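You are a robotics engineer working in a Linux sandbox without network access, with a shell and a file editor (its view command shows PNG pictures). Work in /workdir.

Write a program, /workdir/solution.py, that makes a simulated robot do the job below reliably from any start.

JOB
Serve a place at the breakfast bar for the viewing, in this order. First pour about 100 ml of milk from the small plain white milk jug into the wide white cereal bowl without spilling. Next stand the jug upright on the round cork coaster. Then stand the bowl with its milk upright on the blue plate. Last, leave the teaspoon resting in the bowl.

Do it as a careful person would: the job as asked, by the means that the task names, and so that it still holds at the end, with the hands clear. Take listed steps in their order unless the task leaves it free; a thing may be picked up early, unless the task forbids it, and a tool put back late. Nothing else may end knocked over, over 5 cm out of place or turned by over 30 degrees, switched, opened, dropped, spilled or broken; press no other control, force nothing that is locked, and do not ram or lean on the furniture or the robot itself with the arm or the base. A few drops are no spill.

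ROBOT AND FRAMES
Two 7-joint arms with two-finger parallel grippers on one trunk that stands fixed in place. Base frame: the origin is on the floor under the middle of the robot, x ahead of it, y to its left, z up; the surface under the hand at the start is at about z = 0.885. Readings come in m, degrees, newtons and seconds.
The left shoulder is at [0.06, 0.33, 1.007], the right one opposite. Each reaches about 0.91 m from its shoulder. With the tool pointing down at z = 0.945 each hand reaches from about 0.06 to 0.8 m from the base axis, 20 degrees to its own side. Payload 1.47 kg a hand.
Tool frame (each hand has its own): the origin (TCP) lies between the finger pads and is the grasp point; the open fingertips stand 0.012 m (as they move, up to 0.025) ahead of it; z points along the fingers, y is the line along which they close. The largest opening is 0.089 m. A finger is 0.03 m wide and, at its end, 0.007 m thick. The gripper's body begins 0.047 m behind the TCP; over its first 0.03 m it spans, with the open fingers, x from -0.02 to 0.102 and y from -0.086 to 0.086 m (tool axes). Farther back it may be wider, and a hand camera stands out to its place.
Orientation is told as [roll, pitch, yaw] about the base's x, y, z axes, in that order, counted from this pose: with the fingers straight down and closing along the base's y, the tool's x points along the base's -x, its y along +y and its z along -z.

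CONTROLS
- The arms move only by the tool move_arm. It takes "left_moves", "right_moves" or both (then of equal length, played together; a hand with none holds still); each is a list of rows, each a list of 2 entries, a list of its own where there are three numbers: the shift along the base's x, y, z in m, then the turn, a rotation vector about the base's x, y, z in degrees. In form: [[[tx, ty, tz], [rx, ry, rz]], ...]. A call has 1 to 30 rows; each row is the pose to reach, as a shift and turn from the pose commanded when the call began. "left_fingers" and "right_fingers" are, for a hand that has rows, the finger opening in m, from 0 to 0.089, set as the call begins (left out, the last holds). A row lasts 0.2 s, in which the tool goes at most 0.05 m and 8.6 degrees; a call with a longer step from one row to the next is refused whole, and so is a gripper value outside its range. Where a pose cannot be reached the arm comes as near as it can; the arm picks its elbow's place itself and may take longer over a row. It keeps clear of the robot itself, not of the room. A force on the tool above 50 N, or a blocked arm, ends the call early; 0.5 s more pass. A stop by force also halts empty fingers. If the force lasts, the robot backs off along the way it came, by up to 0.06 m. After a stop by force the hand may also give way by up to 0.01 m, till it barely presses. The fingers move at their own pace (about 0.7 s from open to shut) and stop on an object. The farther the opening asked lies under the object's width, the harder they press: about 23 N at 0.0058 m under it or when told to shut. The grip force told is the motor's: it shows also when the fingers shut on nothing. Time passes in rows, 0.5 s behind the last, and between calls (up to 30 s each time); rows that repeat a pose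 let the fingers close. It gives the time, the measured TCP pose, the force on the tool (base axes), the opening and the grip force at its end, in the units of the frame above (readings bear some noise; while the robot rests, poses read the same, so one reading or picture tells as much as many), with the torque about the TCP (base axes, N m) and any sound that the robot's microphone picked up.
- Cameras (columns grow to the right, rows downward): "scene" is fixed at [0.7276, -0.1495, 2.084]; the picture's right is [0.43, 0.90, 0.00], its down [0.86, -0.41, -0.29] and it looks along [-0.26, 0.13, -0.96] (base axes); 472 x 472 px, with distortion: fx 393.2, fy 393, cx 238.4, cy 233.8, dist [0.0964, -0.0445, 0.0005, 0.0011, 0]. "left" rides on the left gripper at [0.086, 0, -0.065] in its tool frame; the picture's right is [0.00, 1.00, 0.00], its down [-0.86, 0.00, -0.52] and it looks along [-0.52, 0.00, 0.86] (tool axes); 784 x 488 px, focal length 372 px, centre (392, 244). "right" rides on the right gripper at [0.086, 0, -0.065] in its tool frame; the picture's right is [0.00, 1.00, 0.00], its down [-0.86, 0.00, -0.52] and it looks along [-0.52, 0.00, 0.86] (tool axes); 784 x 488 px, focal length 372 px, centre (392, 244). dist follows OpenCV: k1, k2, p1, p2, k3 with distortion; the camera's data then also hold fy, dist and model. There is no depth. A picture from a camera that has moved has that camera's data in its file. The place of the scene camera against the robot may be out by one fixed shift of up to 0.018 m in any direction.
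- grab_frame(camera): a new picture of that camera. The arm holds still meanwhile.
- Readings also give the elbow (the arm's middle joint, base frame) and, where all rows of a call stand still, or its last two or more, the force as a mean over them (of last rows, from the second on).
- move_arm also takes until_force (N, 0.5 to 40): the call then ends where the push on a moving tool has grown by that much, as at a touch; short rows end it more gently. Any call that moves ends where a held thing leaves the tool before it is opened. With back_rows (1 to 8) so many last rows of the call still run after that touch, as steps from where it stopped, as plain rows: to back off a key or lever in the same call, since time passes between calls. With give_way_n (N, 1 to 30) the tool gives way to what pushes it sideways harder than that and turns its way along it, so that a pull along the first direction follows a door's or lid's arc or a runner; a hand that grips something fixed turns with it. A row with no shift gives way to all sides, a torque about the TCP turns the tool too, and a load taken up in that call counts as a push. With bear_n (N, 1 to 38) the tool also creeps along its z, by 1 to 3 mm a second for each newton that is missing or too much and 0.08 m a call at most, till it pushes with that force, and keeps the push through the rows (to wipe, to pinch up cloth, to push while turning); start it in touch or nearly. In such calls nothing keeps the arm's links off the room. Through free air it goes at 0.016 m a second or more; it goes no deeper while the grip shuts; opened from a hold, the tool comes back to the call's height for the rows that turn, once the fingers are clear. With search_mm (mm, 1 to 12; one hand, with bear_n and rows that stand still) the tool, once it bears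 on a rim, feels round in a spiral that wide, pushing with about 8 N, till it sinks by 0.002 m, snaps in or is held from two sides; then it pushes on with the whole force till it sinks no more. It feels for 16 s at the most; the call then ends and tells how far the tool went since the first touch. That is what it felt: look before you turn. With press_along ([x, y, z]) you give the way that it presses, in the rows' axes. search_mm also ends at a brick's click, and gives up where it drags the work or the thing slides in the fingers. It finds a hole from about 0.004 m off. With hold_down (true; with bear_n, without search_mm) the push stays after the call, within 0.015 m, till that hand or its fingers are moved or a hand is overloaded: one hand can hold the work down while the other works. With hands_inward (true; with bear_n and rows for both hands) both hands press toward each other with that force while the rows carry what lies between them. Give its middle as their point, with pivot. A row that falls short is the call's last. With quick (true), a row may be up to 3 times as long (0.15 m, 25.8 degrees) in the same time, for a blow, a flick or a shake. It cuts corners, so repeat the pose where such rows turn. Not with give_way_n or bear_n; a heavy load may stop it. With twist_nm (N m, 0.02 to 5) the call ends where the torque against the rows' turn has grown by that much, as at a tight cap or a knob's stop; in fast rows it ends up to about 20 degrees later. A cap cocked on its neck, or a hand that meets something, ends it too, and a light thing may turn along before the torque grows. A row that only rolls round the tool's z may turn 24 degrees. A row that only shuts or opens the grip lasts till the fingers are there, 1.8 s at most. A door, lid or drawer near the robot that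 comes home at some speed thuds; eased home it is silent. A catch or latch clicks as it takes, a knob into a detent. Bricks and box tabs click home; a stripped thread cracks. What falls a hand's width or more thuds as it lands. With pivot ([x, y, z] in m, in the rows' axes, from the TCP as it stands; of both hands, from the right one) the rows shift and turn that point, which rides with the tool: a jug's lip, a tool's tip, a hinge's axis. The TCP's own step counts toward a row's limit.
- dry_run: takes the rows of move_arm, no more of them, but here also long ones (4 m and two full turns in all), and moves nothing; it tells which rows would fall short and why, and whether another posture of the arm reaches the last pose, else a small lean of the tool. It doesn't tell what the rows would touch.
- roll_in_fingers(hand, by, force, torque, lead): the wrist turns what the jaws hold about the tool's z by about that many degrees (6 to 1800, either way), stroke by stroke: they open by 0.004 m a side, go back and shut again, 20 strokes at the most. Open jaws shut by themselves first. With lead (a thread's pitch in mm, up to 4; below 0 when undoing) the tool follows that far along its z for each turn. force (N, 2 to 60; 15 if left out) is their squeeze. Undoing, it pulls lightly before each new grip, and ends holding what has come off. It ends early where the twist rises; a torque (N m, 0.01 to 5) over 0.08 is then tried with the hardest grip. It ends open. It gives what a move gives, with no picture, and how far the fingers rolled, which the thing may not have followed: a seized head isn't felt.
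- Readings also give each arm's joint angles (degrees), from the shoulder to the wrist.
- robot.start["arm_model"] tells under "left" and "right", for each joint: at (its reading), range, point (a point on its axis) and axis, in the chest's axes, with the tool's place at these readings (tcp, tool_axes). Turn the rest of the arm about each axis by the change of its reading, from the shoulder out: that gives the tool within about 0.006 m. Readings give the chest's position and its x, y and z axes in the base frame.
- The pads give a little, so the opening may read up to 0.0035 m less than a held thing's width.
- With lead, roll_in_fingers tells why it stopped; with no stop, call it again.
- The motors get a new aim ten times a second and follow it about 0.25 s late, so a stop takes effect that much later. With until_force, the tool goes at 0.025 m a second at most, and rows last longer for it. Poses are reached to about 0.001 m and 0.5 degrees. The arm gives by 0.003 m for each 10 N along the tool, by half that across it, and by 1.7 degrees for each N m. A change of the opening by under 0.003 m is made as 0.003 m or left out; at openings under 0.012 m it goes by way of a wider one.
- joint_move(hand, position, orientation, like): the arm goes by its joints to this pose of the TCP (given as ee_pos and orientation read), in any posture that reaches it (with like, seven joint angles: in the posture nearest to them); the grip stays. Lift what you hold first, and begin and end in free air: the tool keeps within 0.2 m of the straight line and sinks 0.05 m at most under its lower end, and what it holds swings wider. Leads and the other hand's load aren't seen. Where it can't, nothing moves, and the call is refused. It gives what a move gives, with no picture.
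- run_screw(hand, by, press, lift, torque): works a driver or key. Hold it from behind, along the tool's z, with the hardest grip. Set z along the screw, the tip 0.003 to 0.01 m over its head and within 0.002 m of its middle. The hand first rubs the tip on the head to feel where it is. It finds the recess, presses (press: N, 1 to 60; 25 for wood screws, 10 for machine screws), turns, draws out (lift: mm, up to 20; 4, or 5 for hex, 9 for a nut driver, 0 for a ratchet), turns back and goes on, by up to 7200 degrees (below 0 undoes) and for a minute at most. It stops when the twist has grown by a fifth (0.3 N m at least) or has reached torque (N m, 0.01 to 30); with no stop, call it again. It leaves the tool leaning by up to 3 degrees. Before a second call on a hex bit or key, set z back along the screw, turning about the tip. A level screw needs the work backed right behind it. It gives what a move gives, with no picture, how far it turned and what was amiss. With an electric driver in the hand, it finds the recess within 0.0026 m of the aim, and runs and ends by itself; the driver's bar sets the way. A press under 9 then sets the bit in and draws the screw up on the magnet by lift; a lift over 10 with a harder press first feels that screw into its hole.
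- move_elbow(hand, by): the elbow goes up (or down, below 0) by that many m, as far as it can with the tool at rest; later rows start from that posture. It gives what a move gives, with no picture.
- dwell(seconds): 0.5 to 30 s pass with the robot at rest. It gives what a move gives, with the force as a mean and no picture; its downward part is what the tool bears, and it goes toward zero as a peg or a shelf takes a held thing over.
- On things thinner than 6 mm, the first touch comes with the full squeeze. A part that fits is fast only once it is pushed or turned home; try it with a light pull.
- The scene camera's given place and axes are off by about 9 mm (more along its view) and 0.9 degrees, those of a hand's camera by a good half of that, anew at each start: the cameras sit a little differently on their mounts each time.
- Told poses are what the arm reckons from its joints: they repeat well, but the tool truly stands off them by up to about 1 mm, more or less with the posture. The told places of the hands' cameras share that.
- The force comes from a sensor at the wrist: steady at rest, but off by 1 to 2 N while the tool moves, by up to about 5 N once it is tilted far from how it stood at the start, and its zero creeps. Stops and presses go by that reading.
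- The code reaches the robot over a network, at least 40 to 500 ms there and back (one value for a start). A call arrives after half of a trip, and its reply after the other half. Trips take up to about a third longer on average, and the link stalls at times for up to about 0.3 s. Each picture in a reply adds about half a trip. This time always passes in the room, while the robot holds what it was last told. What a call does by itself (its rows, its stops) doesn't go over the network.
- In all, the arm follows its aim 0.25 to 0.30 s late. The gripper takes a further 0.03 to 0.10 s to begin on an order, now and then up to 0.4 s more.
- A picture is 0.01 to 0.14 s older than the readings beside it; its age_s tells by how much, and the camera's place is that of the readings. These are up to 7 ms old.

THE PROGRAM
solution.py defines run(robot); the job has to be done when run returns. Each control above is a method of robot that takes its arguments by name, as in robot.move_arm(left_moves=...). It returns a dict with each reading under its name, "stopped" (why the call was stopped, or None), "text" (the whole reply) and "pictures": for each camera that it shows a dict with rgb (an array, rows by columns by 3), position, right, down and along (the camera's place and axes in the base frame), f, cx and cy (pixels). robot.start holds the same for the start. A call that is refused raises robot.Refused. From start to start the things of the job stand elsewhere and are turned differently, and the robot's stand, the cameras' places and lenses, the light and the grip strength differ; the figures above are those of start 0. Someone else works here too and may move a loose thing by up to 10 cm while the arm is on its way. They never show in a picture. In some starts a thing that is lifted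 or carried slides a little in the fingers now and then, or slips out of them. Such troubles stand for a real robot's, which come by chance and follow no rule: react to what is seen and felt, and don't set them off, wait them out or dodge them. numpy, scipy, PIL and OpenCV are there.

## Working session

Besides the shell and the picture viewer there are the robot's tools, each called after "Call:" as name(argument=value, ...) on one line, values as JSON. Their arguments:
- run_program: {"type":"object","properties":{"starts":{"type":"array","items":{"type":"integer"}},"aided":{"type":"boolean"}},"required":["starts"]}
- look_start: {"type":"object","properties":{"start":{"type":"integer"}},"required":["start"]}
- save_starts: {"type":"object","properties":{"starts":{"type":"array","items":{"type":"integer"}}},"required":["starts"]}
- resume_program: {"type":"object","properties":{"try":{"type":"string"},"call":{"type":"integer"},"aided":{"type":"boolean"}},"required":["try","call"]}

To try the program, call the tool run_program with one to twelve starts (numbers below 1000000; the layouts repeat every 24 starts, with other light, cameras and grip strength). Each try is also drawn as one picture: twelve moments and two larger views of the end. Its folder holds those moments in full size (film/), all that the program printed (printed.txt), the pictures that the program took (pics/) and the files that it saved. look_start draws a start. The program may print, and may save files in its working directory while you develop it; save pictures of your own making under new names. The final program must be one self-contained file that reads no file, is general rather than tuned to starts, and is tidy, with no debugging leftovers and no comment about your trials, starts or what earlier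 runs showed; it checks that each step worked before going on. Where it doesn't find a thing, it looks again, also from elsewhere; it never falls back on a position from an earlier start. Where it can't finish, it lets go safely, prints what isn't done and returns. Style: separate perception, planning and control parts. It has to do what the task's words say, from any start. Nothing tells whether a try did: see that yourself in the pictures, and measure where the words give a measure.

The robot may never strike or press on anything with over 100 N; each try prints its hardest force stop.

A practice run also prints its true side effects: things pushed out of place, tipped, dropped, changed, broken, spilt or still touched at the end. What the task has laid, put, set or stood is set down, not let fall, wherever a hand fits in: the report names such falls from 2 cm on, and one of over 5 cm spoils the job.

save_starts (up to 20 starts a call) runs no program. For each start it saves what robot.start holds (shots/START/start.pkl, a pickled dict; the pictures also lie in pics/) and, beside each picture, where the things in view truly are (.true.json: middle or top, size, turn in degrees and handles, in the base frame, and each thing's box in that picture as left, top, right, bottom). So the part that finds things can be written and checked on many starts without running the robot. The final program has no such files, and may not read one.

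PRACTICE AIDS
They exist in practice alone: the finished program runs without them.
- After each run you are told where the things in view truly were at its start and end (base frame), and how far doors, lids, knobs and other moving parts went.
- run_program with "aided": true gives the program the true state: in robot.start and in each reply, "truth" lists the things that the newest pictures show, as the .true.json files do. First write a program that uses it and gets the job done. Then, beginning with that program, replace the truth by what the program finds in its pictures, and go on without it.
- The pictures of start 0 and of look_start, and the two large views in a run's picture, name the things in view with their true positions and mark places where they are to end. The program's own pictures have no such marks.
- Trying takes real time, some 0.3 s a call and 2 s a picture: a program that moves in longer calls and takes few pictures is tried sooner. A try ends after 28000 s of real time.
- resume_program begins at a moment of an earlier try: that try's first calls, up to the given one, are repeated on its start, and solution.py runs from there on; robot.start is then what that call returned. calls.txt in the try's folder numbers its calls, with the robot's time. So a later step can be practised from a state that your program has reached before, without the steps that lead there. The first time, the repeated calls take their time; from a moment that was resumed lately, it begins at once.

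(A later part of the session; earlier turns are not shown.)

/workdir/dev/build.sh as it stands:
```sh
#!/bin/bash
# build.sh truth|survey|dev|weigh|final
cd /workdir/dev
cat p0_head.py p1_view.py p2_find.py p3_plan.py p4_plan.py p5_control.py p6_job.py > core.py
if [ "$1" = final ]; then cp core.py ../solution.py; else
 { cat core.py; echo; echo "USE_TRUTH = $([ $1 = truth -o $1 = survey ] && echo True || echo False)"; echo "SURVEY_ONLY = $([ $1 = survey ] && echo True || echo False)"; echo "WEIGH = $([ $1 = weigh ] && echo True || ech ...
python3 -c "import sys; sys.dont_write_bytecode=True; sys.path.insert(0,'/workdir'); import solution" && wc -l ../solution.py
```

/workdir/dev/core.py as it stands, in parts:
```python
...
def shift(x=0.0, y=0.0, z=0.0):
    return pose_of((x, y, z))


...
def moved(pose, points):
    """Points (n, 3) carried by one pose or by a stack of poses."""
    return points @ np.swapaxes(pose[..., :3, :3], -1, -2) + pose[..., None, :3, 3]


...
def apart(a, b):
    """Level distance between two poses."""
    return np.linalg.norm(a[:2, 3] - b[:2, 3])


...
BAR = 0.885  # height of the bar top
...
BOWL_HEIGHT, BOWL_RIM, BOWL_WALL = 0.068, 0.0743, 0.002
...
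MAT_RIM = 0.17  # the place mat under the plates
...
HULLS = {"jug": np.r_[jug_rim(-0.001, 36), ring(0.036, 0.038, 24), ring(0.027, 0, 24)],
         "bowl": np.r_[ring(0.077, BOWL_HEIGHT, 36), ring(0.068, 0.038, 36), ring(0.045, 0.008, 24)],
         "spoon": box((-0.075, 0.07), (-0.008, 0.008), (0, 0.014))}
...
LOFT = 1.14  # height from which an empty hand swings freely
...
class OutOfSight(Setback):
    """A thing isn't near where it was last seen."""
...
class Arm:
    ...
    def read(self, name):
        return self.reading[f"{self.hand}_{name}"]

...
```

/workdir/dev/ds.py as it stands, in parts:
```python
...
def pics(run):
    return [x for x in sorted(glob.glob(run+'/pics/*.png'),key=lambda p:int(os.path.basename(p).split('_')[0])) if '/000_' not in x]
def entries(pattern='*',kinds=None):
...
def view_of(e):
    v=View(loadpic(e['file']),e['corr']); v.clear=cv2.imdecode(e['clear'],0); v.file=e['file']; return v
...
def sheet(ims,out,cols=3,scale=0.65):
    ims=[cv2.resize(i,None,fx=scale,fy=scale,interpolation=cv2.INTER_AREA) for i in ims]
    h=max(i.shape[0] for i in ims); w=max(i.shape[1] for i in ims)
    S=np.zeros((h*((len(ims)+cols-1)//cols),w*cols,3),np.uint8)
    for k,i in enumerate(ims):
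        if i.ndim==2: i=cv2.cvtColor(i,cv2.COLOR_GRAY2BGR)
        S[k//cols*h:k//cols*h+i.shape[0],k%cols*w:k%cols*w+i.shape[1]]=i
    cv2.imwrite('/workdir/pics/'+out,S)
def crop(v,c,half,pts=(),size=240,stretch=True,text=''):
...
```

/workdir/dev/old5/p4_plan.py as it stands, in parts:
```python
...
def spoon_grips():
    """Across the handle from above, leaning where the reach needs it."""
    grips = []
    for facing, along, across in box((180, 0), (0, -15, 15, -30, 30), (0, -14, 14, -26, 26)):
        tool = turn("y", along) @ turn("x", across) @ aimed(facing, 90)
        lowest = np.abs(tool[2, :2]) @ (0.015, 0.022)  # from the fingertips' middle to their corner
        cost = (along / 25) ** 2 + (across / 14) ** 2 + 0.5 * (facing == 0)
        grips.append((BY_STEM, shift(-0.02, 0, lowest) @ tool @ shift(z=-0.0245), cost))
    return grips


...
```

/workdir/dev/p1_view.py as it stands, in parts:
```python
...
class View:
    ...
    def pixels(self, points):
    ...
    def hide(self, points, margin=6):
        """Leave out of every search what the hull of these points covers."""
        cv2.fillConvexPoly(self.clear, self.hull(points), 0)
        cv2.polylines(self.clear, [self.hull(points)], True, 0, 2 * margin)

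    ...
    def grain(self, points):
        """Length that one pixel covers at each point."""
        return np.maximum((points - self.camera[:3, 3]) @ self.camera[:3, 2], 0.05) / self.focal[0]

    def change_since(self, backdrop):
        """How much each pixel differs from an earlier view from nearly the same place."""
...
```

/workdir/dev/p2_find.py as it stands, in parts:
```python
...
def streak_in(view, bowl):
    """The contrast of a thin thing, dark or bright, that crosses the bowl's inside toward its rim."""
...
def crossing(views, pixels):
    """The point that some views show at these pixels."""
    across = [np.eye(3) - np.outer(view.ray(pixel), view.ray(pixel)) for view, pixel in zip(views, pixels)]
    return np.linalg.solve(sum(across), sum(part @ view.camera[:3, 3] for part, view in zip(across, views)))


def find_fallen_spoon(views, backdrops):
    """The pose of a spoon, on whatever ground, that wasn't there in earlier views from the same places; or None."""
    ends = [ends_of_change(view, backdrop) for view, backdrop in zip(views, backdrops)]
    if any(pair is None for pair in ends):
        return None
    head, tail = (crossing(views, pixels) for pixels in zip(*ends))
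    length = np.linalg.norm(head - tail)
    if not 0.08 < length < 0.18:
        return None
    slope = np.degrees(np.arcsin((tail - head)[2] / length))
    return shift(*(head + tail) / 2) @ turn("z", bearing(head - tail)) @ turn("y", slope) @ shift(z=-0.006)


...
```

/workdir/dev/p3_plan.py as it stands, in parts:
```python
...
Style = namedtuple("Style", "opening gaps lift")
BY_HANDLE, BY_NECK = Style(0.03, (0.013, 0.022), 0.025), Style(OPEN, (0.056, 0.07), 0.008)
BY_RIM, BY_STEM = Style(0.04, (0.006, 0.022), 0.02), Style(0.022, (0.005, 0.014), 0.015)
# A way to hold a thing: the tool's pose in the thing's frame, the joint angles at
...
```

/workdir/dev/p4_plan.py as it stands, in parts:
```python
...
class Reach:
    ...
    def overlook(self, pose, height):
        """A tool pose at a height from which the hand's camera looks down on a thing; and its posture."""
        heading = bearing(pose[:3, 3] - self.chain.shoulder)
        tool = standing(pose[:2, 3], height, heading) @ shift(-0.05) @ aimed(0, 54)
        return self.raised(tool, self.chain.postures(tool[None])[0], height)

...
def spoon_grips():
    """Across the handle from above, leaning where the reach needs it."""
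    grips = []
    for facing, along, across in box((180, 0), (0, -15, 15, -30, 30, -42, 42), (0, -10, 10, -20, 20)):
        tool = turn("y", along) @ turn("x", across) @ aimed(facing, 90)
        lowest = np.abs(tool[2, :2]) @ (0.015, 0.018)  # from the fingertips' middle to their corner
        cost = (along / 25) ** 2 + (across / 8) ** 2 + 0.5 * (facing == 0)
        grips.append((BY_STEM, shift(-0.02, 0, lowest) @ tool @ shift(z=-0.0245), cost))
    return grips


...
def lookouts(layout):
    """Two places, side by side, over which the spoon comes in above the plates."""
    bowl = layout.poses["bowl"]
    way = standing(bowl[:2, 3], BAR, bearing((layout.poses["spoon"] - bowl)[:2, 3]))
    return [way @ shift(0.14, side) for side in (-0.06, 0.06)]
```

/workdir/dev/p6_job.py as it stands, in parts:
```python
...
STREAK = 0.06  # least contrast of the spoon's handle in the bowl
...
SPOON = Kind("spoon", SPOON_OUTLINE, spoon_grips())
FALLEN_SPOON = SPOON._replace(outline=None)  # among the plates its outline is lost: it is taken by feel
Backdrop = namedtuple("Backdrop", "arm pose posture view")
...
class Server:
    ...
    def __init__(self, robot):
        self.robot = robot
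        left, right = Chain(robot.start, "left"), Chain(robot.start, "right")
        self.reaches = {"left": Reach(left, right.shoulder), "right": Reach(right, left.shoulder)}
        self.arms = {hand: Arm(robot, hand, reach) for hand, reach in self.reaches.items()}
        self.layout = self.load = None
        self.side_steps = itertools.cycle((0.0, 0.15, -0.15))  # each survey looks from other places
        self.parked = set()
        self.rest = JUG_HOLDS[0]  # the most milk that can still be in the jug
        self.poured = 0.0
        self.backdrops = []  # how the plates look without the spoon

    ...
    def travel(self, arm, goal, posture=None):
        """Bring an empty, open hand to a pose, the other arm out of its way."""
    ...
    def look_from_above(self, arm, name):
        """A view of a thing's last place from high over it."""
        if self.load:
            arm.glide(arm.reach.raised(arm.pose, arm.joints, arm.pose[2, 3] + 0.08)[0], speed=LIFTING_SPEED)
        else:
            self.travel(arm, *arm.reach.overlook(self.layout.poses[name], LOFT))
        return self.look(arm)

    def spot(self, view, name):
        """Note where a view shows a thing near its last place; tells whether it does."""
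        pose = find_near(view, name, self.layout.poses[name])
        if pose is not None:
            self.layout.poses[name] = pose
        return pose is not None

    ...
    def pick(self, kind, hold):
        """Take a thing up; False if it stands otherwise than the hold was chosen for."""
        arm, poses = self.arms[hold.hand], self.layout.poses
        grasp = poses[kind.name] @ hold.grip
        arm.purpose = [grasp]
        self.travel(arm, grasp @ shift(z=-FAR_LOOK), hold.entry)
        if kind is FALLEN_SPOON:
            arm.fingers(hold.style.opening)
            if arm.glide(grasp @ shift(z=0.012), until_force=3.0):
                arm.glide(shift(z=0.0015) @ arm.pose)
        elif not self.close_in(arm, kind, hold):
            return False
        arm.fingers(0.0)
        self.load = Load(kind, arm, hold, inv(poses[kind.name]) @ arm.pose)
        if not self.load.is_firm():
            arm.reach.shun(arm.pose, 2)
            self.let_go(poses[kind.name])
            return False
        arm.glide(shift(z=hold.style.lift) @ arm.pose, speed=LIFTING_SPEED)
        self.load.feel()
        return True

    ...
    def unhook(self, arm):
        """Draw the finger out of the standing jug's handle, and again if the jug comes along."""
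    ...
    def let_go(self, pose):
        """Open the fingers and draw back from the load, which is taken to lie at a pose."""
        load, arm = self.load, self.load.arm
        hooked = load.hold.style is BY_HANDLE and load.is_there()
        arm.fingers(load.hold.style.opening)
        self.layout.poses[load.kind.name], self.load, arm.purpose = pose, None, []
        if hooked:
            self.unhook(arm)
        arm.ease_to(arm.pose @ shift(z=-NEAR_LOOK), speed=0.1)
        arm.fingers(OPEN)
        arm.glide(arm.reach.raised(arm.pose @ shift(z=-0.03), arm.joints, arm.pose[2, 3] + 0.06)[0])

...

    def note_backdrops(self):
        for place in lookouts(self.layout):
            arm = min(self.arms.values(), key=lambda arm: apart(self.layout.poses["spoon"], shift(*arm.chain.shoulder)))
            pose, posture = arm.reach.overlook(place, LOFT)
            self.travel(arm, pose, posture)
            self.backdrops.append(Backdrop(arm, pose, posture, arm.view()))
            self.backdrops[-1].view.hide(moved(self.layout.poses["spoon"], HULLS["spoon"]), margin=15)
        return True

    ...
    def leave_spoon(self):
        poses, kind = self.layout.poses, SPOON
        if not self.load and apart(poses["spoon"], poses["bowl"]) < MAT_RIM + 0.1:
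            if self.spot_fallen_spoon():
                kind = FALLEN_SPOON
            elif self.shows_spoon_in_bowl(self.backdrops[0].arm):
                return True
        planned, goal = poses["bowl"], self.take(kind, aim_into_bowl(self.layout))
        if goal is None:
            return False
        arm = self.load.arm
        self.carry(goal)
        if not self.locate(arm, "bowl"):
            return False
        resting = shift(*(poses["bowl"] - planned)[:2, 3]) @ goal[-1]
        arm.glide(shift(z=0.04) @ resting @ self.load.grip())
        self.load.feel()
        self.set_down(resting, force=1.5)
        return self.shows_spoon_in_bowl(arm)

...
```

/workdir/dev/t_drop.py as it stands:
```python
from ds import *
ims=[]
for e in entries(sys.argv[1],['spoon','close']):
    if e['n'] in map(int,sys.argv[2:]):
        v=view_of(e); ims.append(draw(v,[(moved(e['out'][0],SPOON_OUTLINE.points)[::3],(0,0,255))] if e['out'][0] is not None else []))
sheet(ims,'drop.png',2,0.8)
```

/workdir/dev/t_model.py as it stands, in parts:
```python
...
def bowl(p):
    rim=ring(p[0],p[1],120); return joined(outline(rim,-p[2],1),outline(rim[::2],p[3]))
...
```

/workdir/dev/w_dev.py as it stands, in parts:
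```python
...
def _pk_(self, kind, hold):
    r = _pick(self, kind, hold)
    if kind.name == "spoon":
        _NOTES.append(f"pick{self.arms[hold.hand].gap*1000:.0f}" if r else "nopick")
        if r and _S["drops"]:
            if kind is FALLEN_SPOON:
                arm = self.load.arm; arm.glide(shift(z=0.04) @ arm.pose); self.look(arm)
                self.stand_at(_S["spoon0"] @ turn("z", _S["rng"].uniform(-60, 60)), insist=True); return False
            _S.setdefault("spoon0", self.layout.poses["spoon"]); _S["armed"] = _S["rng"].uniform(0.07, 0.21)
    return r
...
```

```bash
cd /workdir/runs/036_start88 && grep -A90 "PLAN spoon" detail.txt | head -84 | cut -c1-175; cd ../../dev; python3 t_drop.py 036_start88 28 32 45 55 56 58
```

```text
[39] t=91 PLAN spoon left pitch 75 skew 0 cost 1.7 goal (0.4503,0.1431,1.016) h-90
   [43] pic13 spoon:  (0.4418,0.4101,0.885) h27 s0.74 d2 err [0.8 0.1 0. ] 0
   [45] pic14 spoon:  (0.4415,0.4096,0.885) h27 s0.74 d1 err [ 0.5 -0.4  0. ] 0
   [49] pic15 close spoon 0.83 d0.2 true-exp [-0.3  0.6  0. ] -0 tilt 0
   [51] pic16 close spoon 0.75 d0.4 true-exp [-0.3  0.6  0. ] -0 tilt 0
   [53] shut gap 0.0080 force 20.1 F [0.0, -0.4, 0.2] z 0.9148
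   [54] way 0.32/0.23 s0.6 foot mm [ 15  15  23  49  77 101 101 101 106 118 128 131] [ 27 -15 -11 122  12  69 -77]
   STOPPED stopped in row 9 (left hand): the held thing left the tool; the commanded pose is now the measured one
Setback: stopped in row 9 (left hand): the held thing left the tool; the commanded pose is now the measured one
   [66] pic17 FALLEN (0.4565,0.3458,0.876) h13 slope 2 true r0.231 z[-0.004  0.019] tilt 18 yaw 12.0 err [  3.   2. -11.]
[66] t=140 PLAN spoon left pitch 75 skew 0 cost 1.6 goal (0.4503,0.1431,1.016) h-90
   [74] shut gap 0.0080 force 21.0 F [0.1, -0.4, 0.6] z 0.9136
   pic19 held spoon tilt 15/3 off [-3. -1.  6.] gap 0.008
   [77] way 0.08/0.05 s0.1 foot mm [46 41 36 31 26 21 16 15 15 15 15 15] [-13 -28   7 152  -7  43  37]
   [80] release spoon dz -7.9 gap 0.008
[84] t=179 PLAN spoon left pitch 75 skew 0 cost 1.7 goal (0.4503,0.1431,1.016) h-90
   [90] pic20 spoon:  (0.4401,0.4091,0.885) h39 s0.65 d1 err [0.1 1.1 4. ] -2
   [92] pic21 spoon:  (0.4391,0.4099,0.885) h37 s0.70 d1 err [-0.9  1.9  4. ] -4
   [96] pic22 close spoon 0.76 d0.7 true-exp [-0.4 -2.  -4. ] 4 tilt 18
   [98] pic23 close spoon 0.62 d0.9 true-exp [-0.4 -2.  -4. ] 4 tilt 18
   [100] shut gap 0.0024 force 17.7 F [0.0, -0.8, 6.2] z 0.9188
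[104] t=216 PLAN spoon left pitch 90 skew 180 cost 2.1 goal (0.4503,0.1431,1.016) h-90
   [110] pic24 spoon:  (0.4289,0.4192,0.885) h52 s0.59 d14 err [-1.1  0.2  4. ] -1
[110] t=228 PLAN spoon left pitch 90 skew 180 cost 2.0 goal (0.4503,0.1431,1.016) h-90
   [116] pic25 spoon:  (0.4236,0.4120,0.885) h52 s0.49 d9 err [-6.4 -7.   4. ] -1
   [118] pic26 spoon:  (0.4242,0.4181,0.885) h51 s0.51 d6 err [-5.8 -0.9  4. ] -2
   [122] pic27 close spoon 0.61 d0.5 true-exp [ 4.4 -3.9 -4. ] 2 tilt 18
   [124] pic28 close spoon 0.32 MISS true-exp [ 4.4 -3.9 -4. ] 2 tilt 18
[125] t=258 PLAN spoon left pitch 60 skew 0 cost 3.4 goal (0.4503,0.1431,1.016) h-90
   [132] pic29 spoon:  (0.4284,0.4164,0.885) h51 s0.51 d5 err [-1.6 -2.6  4. ] -2
   [134] pic30 spoon:  (0.4276,0.4168,0.885) h52 s0.45 d1 err [-2.4 -2.2  4. ] -1
   [138] pic31 close spoon 0.58 d2.9 true-exp [ 3.2 -0.5 -4. ] 1 tilt 18
   [140] pic32 close spoon 0.49 d0.6 true-exp [ 3.2 -0.5 -4. ] 1 tilt 18
   [142] shut gap 0.0027 force 17.6 F [0.1, -0.6, 6.7] z 0.9202
[146] t=300 PLAN spoon right pitch 60 skew 0 cost 5.0 goal (0.4291,0.1343,1.016) h-45
   [153] pic33 spoon:  (0.4251,0.4259,0.885) h62 s0.58 d9 err [2.1 2.9 4. ] -2
   [155] pic34 spoon:  (0.4217,0.4261,0.885) h60 s0.67 d3 err [-1.3  3.1  4. ] -4
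   [159] pic35 close spoon 0.80 d1.2 true-exp [-2.  -2.7 -4. ] 4 tilt 18
   [161] pic36 close spoon 0.72 d0.4 true-exp [-2.  -2.7 -4. ] 4 tilt 18
   [163] shut gap 0.0080 force 20.6 F [0.1, 0.0, -0.1] z 0.9153
   [164] way 0.34/0.24 s1.3 foot mm [ 16  16  23  48  76 101 101 101 108 120 128 131] [ 83  36 -29  61 -12  93 103]
Setback: forced: left the tool
   [179] pic37 FALLEN (0.4233,0.3399,0.871) h33 slope 7 true r0.227 z[-0.003  0.018] tilt 13 yaw 31.0 err [  3.   2. -16.]
[179] t=366 PLAN spoon left pitch 75 skew 0 cost 1.8 goal (0.4425,0.1420,1.016) h-75
   [187] shut gap 0.0080 force 21.0 F [0.0, 0.0, 0.4] z 0.9129
   STOPPED stopped in row 3 (left hand): the held thing left the tool; the commanded pose is now the measured one
Setback: stopped in row 3 (left hand): the held thing left the tool; the commanded pose is now the measured one
   [199] pic39 FALLEN (0.3876,0.3071,0.875) h24 slope 4 true r0.203 z[-0.003  0.019] tilt 176 yaw 25.0 err [ -3.   0. -12.]
[199] t=407 PLAN spoon left pitch 75 skew 0 cost 1.8 goal (0.4425,0.1420,1.016) h-75
   [207] shut gap 0.0080 force 21.1 F [-0.1, 0.0, 0.3] z 0.9134
   pic41 held spoon tilt 176/4 off [4. 1. 7.] gap 0.008
   [210] way 0.13/0.11 s0.4 foot mm [45 35 25 23 23 23 23 23 16 15 15 15] [-20 -18  19 141 -11  53  85]
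   [213] release spoon dz -9.1 gap 0.008
[217] t=446 PLAN spoon left pitch 90 skew 180 cost 1.7 goal (0.4503,0.1431,1.016) h-90
   [222] pic42 spoon:  (0.4387,0.4012,0.885) h81 s0.55 d9 err [ -3.3 -10.8   3. ] -0
   [224] pic43 spoon:  (0.4354,0.4004,0.885) h76 s0.55 d3 err [ -6.6 -11.6   3. ] -5
   [228] pic44 close spoon 0.55 d1.6 true-exp [12.8 -3.7 -3. ] 5 tilt 176
   [230] pic45 close spoon 0.40 MISS true-exp [ 11.4  -6.1 -16. ] -2 tilt 150
[231] t=479 PLAN spoon left pitch 75 skew 0 cost 2.0 goal (0.4503,0.1431,1.016) h-90
   [238] pic46 spoon:  (0.4395,0.4143,0.885) h76 s0.63 d14 err [-4.5  4.3 16. ] 2
   [240] pic47 spoon:  (0.4420,0.4104,0.885) h78 s0.64 d5 err [-2.   0.4 16. ] 4
   [244] pic48 close spoon 0.79 d0.5 true-exp [  0.  -2. -16.] -4 tilt 150
   [246] pic49 close spoon 0.63 d0.3 true-exp [  0.  -2. -16.] -4 tilt 150
   [248] shut gap 0.0024 force 17.6 F [-0.4, 0.0, 7.6] z 0.9194
[252] t=524 PLAN spoon left pitch 72 skew 146 cost 4.8 goal (0.4503,0.1431,1.016) h-90
   [258] pic50 spoon:  (0.4398,0.4099,0.885) h75 s0.58 d2 err [-1.2 -3.1  3. ] -3
   [260] pic51 spoon:  (0.4387,0.4054,0.885) h76 s0.53 d5 err [-2.3 -7.6  3. ] -2
   [264] pic52 close spoon 0.64 d0.3 true-exp [ 8.  -0.3 -3. ] 2 tilt 176
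   [266] pic53 close spoon 0.57 d0.6 true-exp [ 8.  -0.3 -3. ] 2 tilt 176
   [268] shut gap 0.0032 force 18.4 F [-0.6, 0.0, 2.9] z 0.9181
[272] t=565 PLAN spoon left pitch 60 skew 0 cost 3.8 goal (0.4503,0.1431,1.016) h-90
   [278] pic54 spoon:  (0.4432,0.4061,0.885) h73 s0.49 d5 err [-6.8 -4.9 16. ] 2
   [280] pic55 spoon: MISS (0.4385,0.3956,0.885) h67 s0.27 d12 err [-11.5 -15.4  16. ] -4
   [284] pic56 spoon:  (0.4446,0.4134,0.885) h72 s0.53 d7 err [-5.4  2.4 16. ] 1
[284] t=589 PLAN spoon left pitch 60 skew 0 cost 3.0 goal (0.4503,0.1431,1.016) h-90
   [288] pic57 spoon:  (0.4433,0.4056,0.885) h73 s0.51 d8 err [-6.7 -5.4 16. ] 2
   [290] pic58 spoon: MISS (0.4379,0.3954,0.885) h67 s0.27 d12 err [-12.1 -15.6  16. ] -4
   [294] pic59 spoon:  (0.4446,0.4128,0.885) h72 s0.54 d7 err [-5.4  1.8 16. ] 1
[294] t=613 PLAN spoon left pitch 60 skew 0 cost 3.1 goal (0.4503,0.1431,1.016) h-90
   [298] pic60 spoon:  (0.4423,0.4009,0.885) h72 s0.46 d12 err [ -7.7 -10.1  16. ] 1
   [300] pic61 spoon: MISS (0.4387,0.3953,0.885) h69 s0.27 d7 err [-11.3 -15.7  16. ] -2
   [304] pic62 spoon:  (0.4440,0.4126,0.885) h72 s0.51 d12 err [-6.   1.6 16. ] 1
[304] t=636 PLAN spoon left pitch 60 skew 0 cost 3.1 goal (0.4503,0.1431,1.016) h-90
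   [308] pic63 spoon:  (0.4420,0.4008,0.885) h73 s0.47 d12 err [ -8.  -10.2  16. ] 2
```

View /workdir/pics/drop.png

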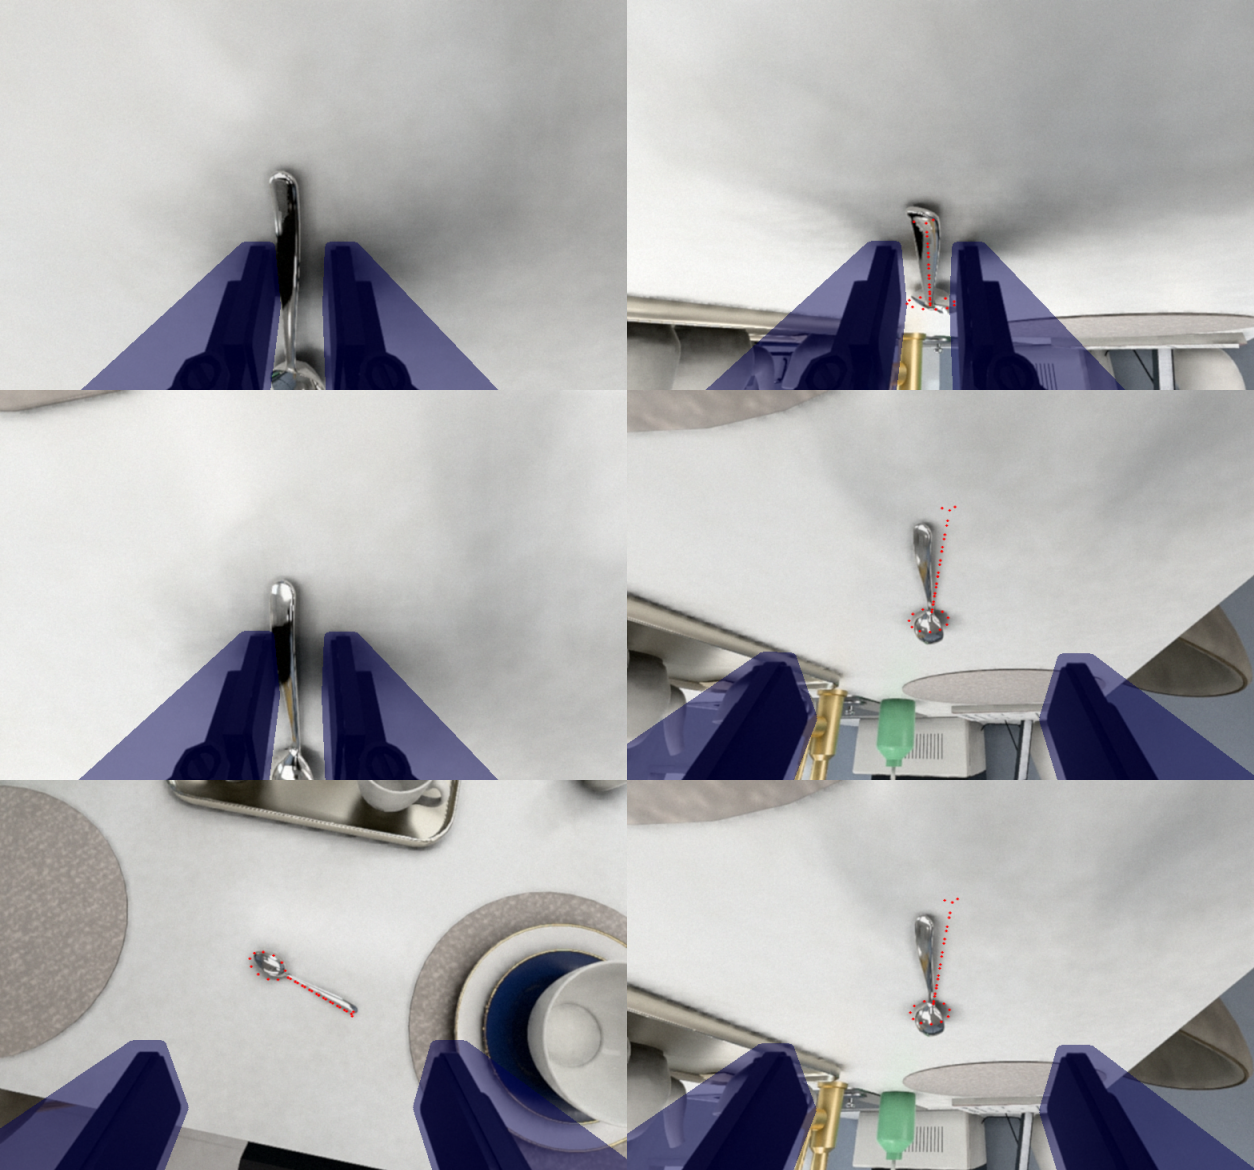

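```bash
cd /workdir/dev && python3 - <<'EOF'
def sub(path, old, new):
    s=open(path).read(); assert s.count(old)==1, (path, s.count(old), old[:60]); open(path,'w').write(s.replace(old,new))
sub('p3_plan.py','Style(0.022, (0.005, 0.014), 0.015)','Style(0.03, (0.005, 0.014), 0.015)')
sub('p4_plan.py','@ (0.015, 0.018)','@ (0.015, 0.022)')
sub('p2_find.py','''    head, tail = (crossing(views, pixels) for pixels in zip(*ends))
    length = np.linalg.norm(head - tail)
''','''    head, tail = (np.maximum(crossing(views, pixels), (-np.inf, -np.inf, BAR + 0.006)) for pixels in zip(*ends))
    length = np.linalg.norm(head - tail)
''')
s=open('p6_job.py').read()
a=s.index("    def note_backdrops"); b=s.index("        planned, goal = poses[\"bowl\"]")
s=s[:a]+'''    def arm_for(self, name):
        """The arm whose shoulder is nearest to a thing."""
        return min(self.arms.values(), key=lambda arm: apart(self.layout.poses[name], shift(*arm.chain.shoulder)))

    def note_backdrops(self):
        arm, self.backdrops = self.arm_for("spoon"), []
        for place in lookouts(self.layout):
            pose, posture = arm.reach.overlook(place, LOFT)
            self.travel(arm, pose, posture)
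            view = arm.view()
            view.hide(moved(self.layout.poses["spoon"], HULLS["spoon"]), margin=15)
            self.backdrops.append(Backdrop(arm, pose, posture, view))
        return True

    def spot_among_plates(self):
        """Note where the spoon has fallen beside the bowl, if it has; tells whether."""
        poses, views = self.layout.poses, []
        for arm, pose, posture, _ in self.backdrops:
            self.travel(arm, pose, posture)
            views.append(arm.view())
        pose = find_fallen_spoon(views, [backdrop.view for backdrop in self.backdrops])
        if pose is None or apart(pose, poses["bowl"]) < BOWL_RIM:
            return False
        poses["spoon"] = pose
        return True

    def shows_spoon_in_bowl(self, arm):
        view = self.look_from_above(arm, "bowl")
        return self.spot(view, "bowl") and streak_in(view, self.layout.poses["bowl"]) > STREAK

    def fell_into_bowl(self):
        """Find the spoon that has left the hand; tells whether it lies in the bowl."""
        if apart(self.layout.poses["spoon"], self.layout.poses["bowl"]) < MAT_RIM + 0.1:
            if self.spot_among_plates():
                return False
            if self.shows_spoon_in_bowl(self.arm_for("bowl")):
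                return True
        if not self.spot(self.look_from_above(self.arm_for("spoon"), "spoon"), "spoon"):
            raise OutOfSight("spoon")
        return False

    def leave_spoon(self):
        kind = FALLEN_SPOON if "spoon" in self.released else SPOON
        if kind is FALLEN_SPOON and not self.load and self.fell_into_bowl():
            return True
        poses = self.layout.poses
'''+s[b:]
s=s.replace("# among the plates its outline is lost: it is taken by feel","# it may lie any way up, on any ground: it is taken by feel")
s=s.replace('''        self.backdrops = []  #''','''        self.released = set()  # the things that have been in a hand
        self.backdrops = []  #''')
s=s.replace('''        if hooked:
            self.unhook(arm)''','''        self.released.add(load.kind.name)
        if hooked:
            self.unhook(arm)''')
open('p6_job.py','w').write(s)
sub('w_dev.py','''            if kind is FALLEN_SPOON:
''','''            if apart(self.layout.poses["spoon"], self.layout.poses["bowl"]) < 0.25 and "spoon0" in _S:
''')
sub('w_dev.py','uniform(0.07, 0.21)','uniform(0.07, 0.19)')
EOF
./build.sh drop 3
```

```text
2251 ../solution.py
```

Call:
run_program(starts=[88,84,89,90], aided=true)

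```text
start 88: the program ran to its end; ended at 2069 s after 767 calls; force stops 0; side effects: none; picture: runs/037_start88/film.png
truly, at the start (base frame, m): milk jug middle [0.806, 0.098, 0.935], turned -7.0 degrees; cereal bowl middle [0.385, -0.228, 0.919], turned 62.0 degrees; coaster middle [0.797, -0.139, 0.888], turned -139.0 degrees; side plate middle [0.45, 0.115, 0.903], turned -90.0 degrees; teaspoon middle [0.441, 0.41, 0.892], turned 27.0 degrees; round place mat middle [0.45, 0.805, 0.887], turned -90.0 degrees; tap lever middle [0.74, 0.694, 0.966], turned to 0.0 degrees (shut 0.0, open 50.0); teacup middle [0.695, 0.56, 0.92], turned 110.0 degrees; washing-up liquid pump middle [0.688, 0.88, 1.043], slid to -0.0 (shut 0.0, open 0.013); washing-up liquid bottle middle [0.675, 0.88, 0.946], turned -90.0 degrees; teapot lid middle [0.81, 0.453, 0.992], turned -90.0 degrees; teacup middle [0.695, 0.35, 0.92], turned -110.0 degrees; tea tray middle [0.76, 0.455, 0.893], turned -90.0 degrees; teapot middle [0.81, 0.455, 0.936], turned -90.0 degrees; tea bag middle [0.831, 0.595, 0.894]
truly, at the end (base frame, m): milk jug middle [0.806, 0.098, 0.935], turned -7.0 degrees; cereal bowl middle [0.448, 0.104, 0.932], turned 72.0 degrees; coaster middle [0.797, -0.139, 0.888], turned -139.0 degrees; side plate middle [0.449, 0.105, 0.903], turned -95.0 degrees; teaspoon middle [0.459, 0.24, 0.895], turned 172.0 degrees
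truly, parts that move: tap lever turns from 0 (shut) to 50 (open) degrees: 0 at the start, 0 to 0 on the way, 0 at the end; washing-up liquid pump slides from 0 (shut) to 13 (open) mm: -0 at the start, -0 to -0 on the way, -0 at the end
Setback: stopped in row 9 (left hand): the held thing left the tool; the commanded pose is now the measured one
Setback: stopped in row 8 (left hand): the held thing left the tool; the commanded pose is now the measured one
Setback: left hand to [0.45 0.16 1.04]: out of reach
Setback: forced: left the tool
Setback: the spoon isn't where it should be
Setback: the spoon isn't where it should be
Setback: the spoon isn't where it should be
Setback: the spoon isn't where it should be
Setback: the spoon isn't where it should be
Setback: can't find the spoon
Setback: the spoon isn't where it should be
Setback: can't find the spoon
Setback: the spoon isn't where it should be
Setback: can't find the spoon
Not done: leave the spoon in the bowl
pick8 fallen pick8 pick8 fallen pick8 pick8 FAIL DROP fallen nopick fallen nopick fallenNone streak0.01 nopick fallenNone streak0.01 nopick fallenNone streak0.01 spoon@40:miss0.38 fallenNone streak0.01 spoon@48:miss0.39 fallenNone streak0.01 spoon@66:miss0.41 fallenNone streak0.01 nopick fallenNone streak0.02 nopick fallenNone streak0.01 nopick fallenNone streak0.01 nopick fallenNone streak0.01 nopick fallenNone streak0.01 nopick fallenNone streak0.01 nopick fallenNone streak0.01 nopick fallenNone streak0.01 nopick fallenNone streak0.01 nopick fallenNone streak0.01 nopick fallenNone streak0.01 spoon@128:miss0.42 fallenNone streak0.01 spoon@136:miss0.42 fallenNone streak0.01 nopick fallenNone
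clock 2068.2 calls 767 pics 201 cpu 667

start 84: the program ran to its end; ended at 380 s after 204 calls; force stops 0; side effects: none; picture: runs/037_start84/film.png
truly, at the start (base frame, m): milk jug middle [0.708, -0.124, 0.935], turned -116.0 degrees; cereal bowl middle [0.374, -0.151, 0.919], turned 52.0 degrees; coaster middle [0.782, -0.435, 0.888], turned -139.0 degrees; side plate middle [0.576, 0.081, 0.903], turned -135.0 degrees; teaspoon middle [0.731, 0.365, 0.892], turned -27.0 degrees; dinner plate middle [0.576, 0.081, 0.899], turned -135.0 degrees; round place mat middle [0.576, 0.081, 0.886], turned -135.0 degrees
truly, at the end (base frame, m): milk jug middle [0.708, -0.124, 0.935], turned -116.0 degrees; cereal bowl middle [0.581, 0.082, 0.932], turned 81.0 degrees; coaster middle [0.782, -0.435, 0.888], turned -139.0 degrees; side plate middle [0.576, 0.081, 0.903], turned -135.0 degrees; teaspoon middle [0.591, 0.115, 0.946], turned -105.0 degrees
Setback: forced: left the tool
Setback: stopped in row 11 (left hand): the held thing left the tool; the commanded pose is now the measured one
Setback: forced: left the tool
Setback: forced: left the tool
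Setback: stopped in row 11 (left hand): the held thing left the tool; the commanded pose is now the measured one
Done, with about 0 ml of milk in the bowl
pick8 DROP fallen pick8 spoon@20:moved48 pick8 DROP fallenNone streak0.01 spoon@24:moved45 pick8 pick8 DROP fallen pick8 fallen pick8 streak0.26
clock 380.1 calls 204 pics 32 cpu 34

start 89: the program ran to its end; ended at 1921 s after 613 calls; force stops 0; side effects: teaspoon was dropped, not set down; picture: runs/037_start89/film.png
truly, at the start (base frame, m): milk jug middle [0.764, 0.198, 0.935], turned 153.0 degrees; cereal bowl middle [0.289, -0.095, 0.919], turned -101.0 degrees; coaster middle [0.853, -0.045, 0.888], turned -56.0 degrees; side plate middle [0.35, 0.165, 0.903], turned -90.0 degrees; teaspoon middle [0.302, 0.398, 0.892], turned 179.0 degrees; dinner plate middle [0.35, 0.165, 0.899], turned -90.0 degrees; round place mat middle [0.35, 0.165, 0.886], turned -90.0 degrees
truly, at the end (base frame, m): milk jug middle [0.764, 0.198, 0.935], turned 153.0 degrees; cereal bowl middle [0.35, 0.163, 0.932], turned -85.0 degrees; coaster middle [0.853, -0.045, 0.888], turned -56.0 degrees; side plate middle [0.35, 0.163, 0.903], turned -89.0 degrees; teaspoon middle [0.314, 0.292, 0.895], turned -159.0 degrees
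truly, parts that move: tap lever turns from 0 (shut) to 50 (open) degrees: 0 at the start, 0 to 0 on the way, 0 at the end
Setback: forced: left the tool
Setback: the spoon isn't where it should be
Setback: can't find the spoon
Setback: the spoon isn't where it should be
Setback: can't find the spoon
Setback: the spoon isn't where it should be
Setback: can't find the spoon
Setback: the spoon isn't where it should be
Setback: can't find the spoon
Setback: the spoon isn't where it should be
Setback: can't find the spoon
Setback: the spoon isn't where it should be
Setback: can't find the spoon
Setback: the spoon isn't where it should be
Not done: leave the spoon in the bowl
bowl@6:moved61 swing167 pick8 DROP swing167 fallen nopick swing167 fallen nopick swing167 fallen nopick swing167 fallen nopick swing167 fallen nopick swing167 fallen nopick swing167 fallen nopick swing167 fallen nopick swing167 fallen nopick swing167 fallen nopick swing167 fallen nopick swing167 fallen nopick swing167 fallen nopick swing167 fallen nopick swing167 fallen nopick swing167 fallenNone streak0.02 swing152 nopick swing167 fallenNone streak0.01 swing153 spoon@56:miss0.40 swing167 fallenNone streak0.02 swing154 nopick swing167 fallenNone streak0.02 swing153 spoon@79:miss0.40 swing167 fallenNone streak0.01 swing153 spoon@98:miss0.38 swing167 fallenNone streak0.02 swing153 spoon@117:mi
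clock 1920.5 calls 613 pics 174 cpu 614

start 90: the program ran to its end; ended at 298 s after 163 calls; force stops 0; side effects: none; picture: runs/037_start90/film.png
truly, at the start (base frame, m): milk jug middle [0.851, -0.003, 0.935], turned 175.0 degrees; cereal bowl middle [0.543, -0.333, 0.919], turned -123.0 degrees; coaster middle [0.719, -0.135, 0.888], turned -82.0 degrees; side plate middle [0.45, 0.065, 0.903], turned -90.0 degrees; teaspoon middle [0.333, 0.464, 0.892], turned 70.0 degrees; round place mat middle [0.45, 0.755, 0.887], turned -90.0 degrees; teacup middle [0.695, 0.51, 0.92], turned 110.0 degrees
truly, at the end (base frame, m): milk jug middle [0.851, -0.003, 0.935], turned 175.0 degrees; cereal bowl middle [0.45, 0.066, 0.932], turned -78.0 degrees; coaster middle [0.719, -0.135, 0.888], turned -82.0 degrees; side plate middle [0.45, 0.065, 0.903], turned -90.0 degrees; teaspoon middle [0.431, 0.099, 0.947], turned -62.0 degrees
truly, parts that move: tap lever turns from 0 (shut) to 50 (open) degrees: 0 at the start, 0 to 0 on the way, 0 at the end
Setback: left hand to [0.44 0.11 1.04]: out of reach
Setback: left hand to [0.46 0.11 1.04]: out of reach
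Setback: forced: left the tool
Setback: left hand to [0.44 0.12 1.05]: out of reach
Setback: forced: left the tool
Setback: right hand to [0.33 0.44 0.93]: out of reach
Done, with about 0 ml of milk in the bowl
swing29 pick8 FAIL FAIL DROP fallen pick6 nopick spoon@21:moved85 pick8 FAIL DROP fallen pick8 way103 FAIL streak0.33
clock 298.2 calls 163 pics 26 cpu 30
```

```bash
cd /workdir/dev && cat > t_fall.py <<'EOF'
from ds import *
ims=[]; last=None
for e in entries(sys.argv[1],['fallen']):
    t=e['truth']
    if not t: continue
    if last is not None and np.linalg.norm(np.array(t['centre'][:2])-last)<.008: continue
    last=np.array(t['centre'][:2]); P=pics(e['run']); V=[]
    for n,c,m in zip(e['ns'],e['corrs'],e['clears']): V.append(view_of(dict(file=P[n-1],corr=c,clear=m)))
    r=find_fallen_spoon(V[:2],V[2:]); c=np.r_[last,BAR+.015]
    pts=[(moved(r,np.array([[x,0,.006] for x in np.linspace(-.069,.069,12)])),(0,0,255))] if r is not None else []
    a=crop(V[0],c,.1,pts,200,False,f"{e['name'][4:]} {e['ns'][0]} r{np.linalg.norm(last-e['bowl'][:2,3]):.3f}")
    v=V[0]; p=v.pixels(c); k=100/(.1/v.grain(c)); M=np.array([[k,0,100-k*p[0]],[0,k,100-k*p[1]]])
    b=cv2.cvtColor(np.clip(cv2.warpAffine(v.change_since(V[2]).astype(np.float32),M,(200,200))*1500,0,255).astype(np.uint8),cv2.COLOR_GRAY2BGR)
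    ims.append(np.hstack([a,b]))
sheet(ims,'fall.png',3,1.0)
EOF
python3 t_fall.py '037_*'; cd ../runs; grep -B3 -A3 "DRY" 037_start90/detail.txt | cut -c1-330 | head -40; grep SWING 037_start89/detail.txt | head -3;  grep SWING 037_start90/detail.txt | head -3
```

```text
   [52] pic16 close spoon 0.74 d1.3 true-exp [ 0.3 -0.9  0. ] 0 tilt 0
   [54] shut gap 0.0080 force 27.9 F [0.2, 0.3, -0.2] z 0.9115
   [55] way 0.43/0.35 s1.5 foot mm [ 15  15  15  23  48  69 102 102 102 115 127 132] [ 26  -9   4 114   0  75 134]
   DRY left hand would fall short: row 15, 16 (row 15: joint 7 at its end (1 is at the shoulder); short by 0.001 m and 10.0 degrees; another posture of the arm reaches the last pose)
   [56] FAIL out of reach
Setback: left hand to [0.44 0.11 1.04]: out of reach
[57] t=105 PLAN spoon left pitch 90 skew 135 cost 2.3 goal (0.4587,0.0954,1.017) h-105
   [57] way 0.43/0.36 s1.2 foot mm [ 15  15  15  15  15  23  49  81 102 102 118 132] [ 33  -4  -5 109   0  75 103]
   DRY left hand would fall short: row 16 (row 16: joint 7 at its end (1 is at the shoulder); short by 0.003 m and 27.0 degrees; another posture of the arm reaches the last pose)
   [58] FAIL out of reach
Setback: left hand to [0.46 0.11 1.04]: out of reach
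[59] t=107 PLAN spoon left pitch 90 skew 135 cost 3.1 goal (0.4721,0.0876,1.017) h-135
--
[110] t=200 PLAN spoon left pitch 75 skew 0 cost 2.4 goal (0.4431,0.0954,1.017) h-75
   [118] shut gap 0.0076 force 27.7 F [-0.1, 0.0, 0.5] z 0.9138
   [119] way 0.35/0.25 s1.0 foot mm [ 15  15  23  29  53  79 102 102 102 115 128 132] [  4 -18  17 124  19  65 -61]
   DRY left hand would fall short: row 15, 16 (row 15: the arm would meet the robot's body; short by 0.003 m and 89.0 degrees; another posture of the arm reaches the last pose)
   [120] FAIL out of reach
Setback: left hand to [0.44 0.12 1.05]: out of reach
[121] t=223 PLAN spoon left pitch 75 skew 0 cost 1.7 goal (0.4297,0.0876,1.017) h-45
--
   [144] shut gap 0.0080 force 28.5 F [-0.3, 0.1, 0.3] z 0.9148
   pic24 held spoon tilt 1/0 off [-3. -4. -0.] gap 0.008
   [147] way 0.33/0.20 s102.8 foot mm [55 23 23 23 16 15 15 15 15 15 15 15] [58 63  4 31 -2 71 -9]
   DRY right hand would fall short: row 11, 12, 13, 14, 15, 16 (row 11: the arm is stretched; short by 0.021 m and 2.0 degrees; no clear posture reaches the last pose from here; it does with the tool turned by [29.0, -6.0, 0.0] degrees about the base axes)
   [148] FAIL out of reach
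Setback: right hand to [0.33 0.44 0.93]: out of reach
[149] t=271 PLAN spoon right pitch 75 skew 0 cost 1.1 goal (0.4359,0.0924,1.017) h-60
   [7] SWING [ 17.   0.   3.  73. -12.  73.  20.] [6.8, 0.4, 13.6, 72.7, -12.7, 73.1, 20.5]
   [45] SWING [ 11. -93.   0. 150.  -0.  87.   0.] [-30.0, -60.6, 0.1, 133.1, -156.7, -79.6, 140.2]
   [73] SWING [ 11. -93.   0. 150.  -0.  87.   0.] [-30.0, -60.5, 0.2, 133.0, -156.6, -79.6, 140.3]
   [2] SWING [ 17.   0.   3.  73. -12.  73.  20.] [-11.7, 0.4, 32.2, 72.7, -12.6, 73.1, 20.5]
   [7] SWING [ 17.   0.   3.  73. -12.  73.  20.] [8.1, 0.0, 11.9, 73.4, -12.3, 72.5, 20.2]
```

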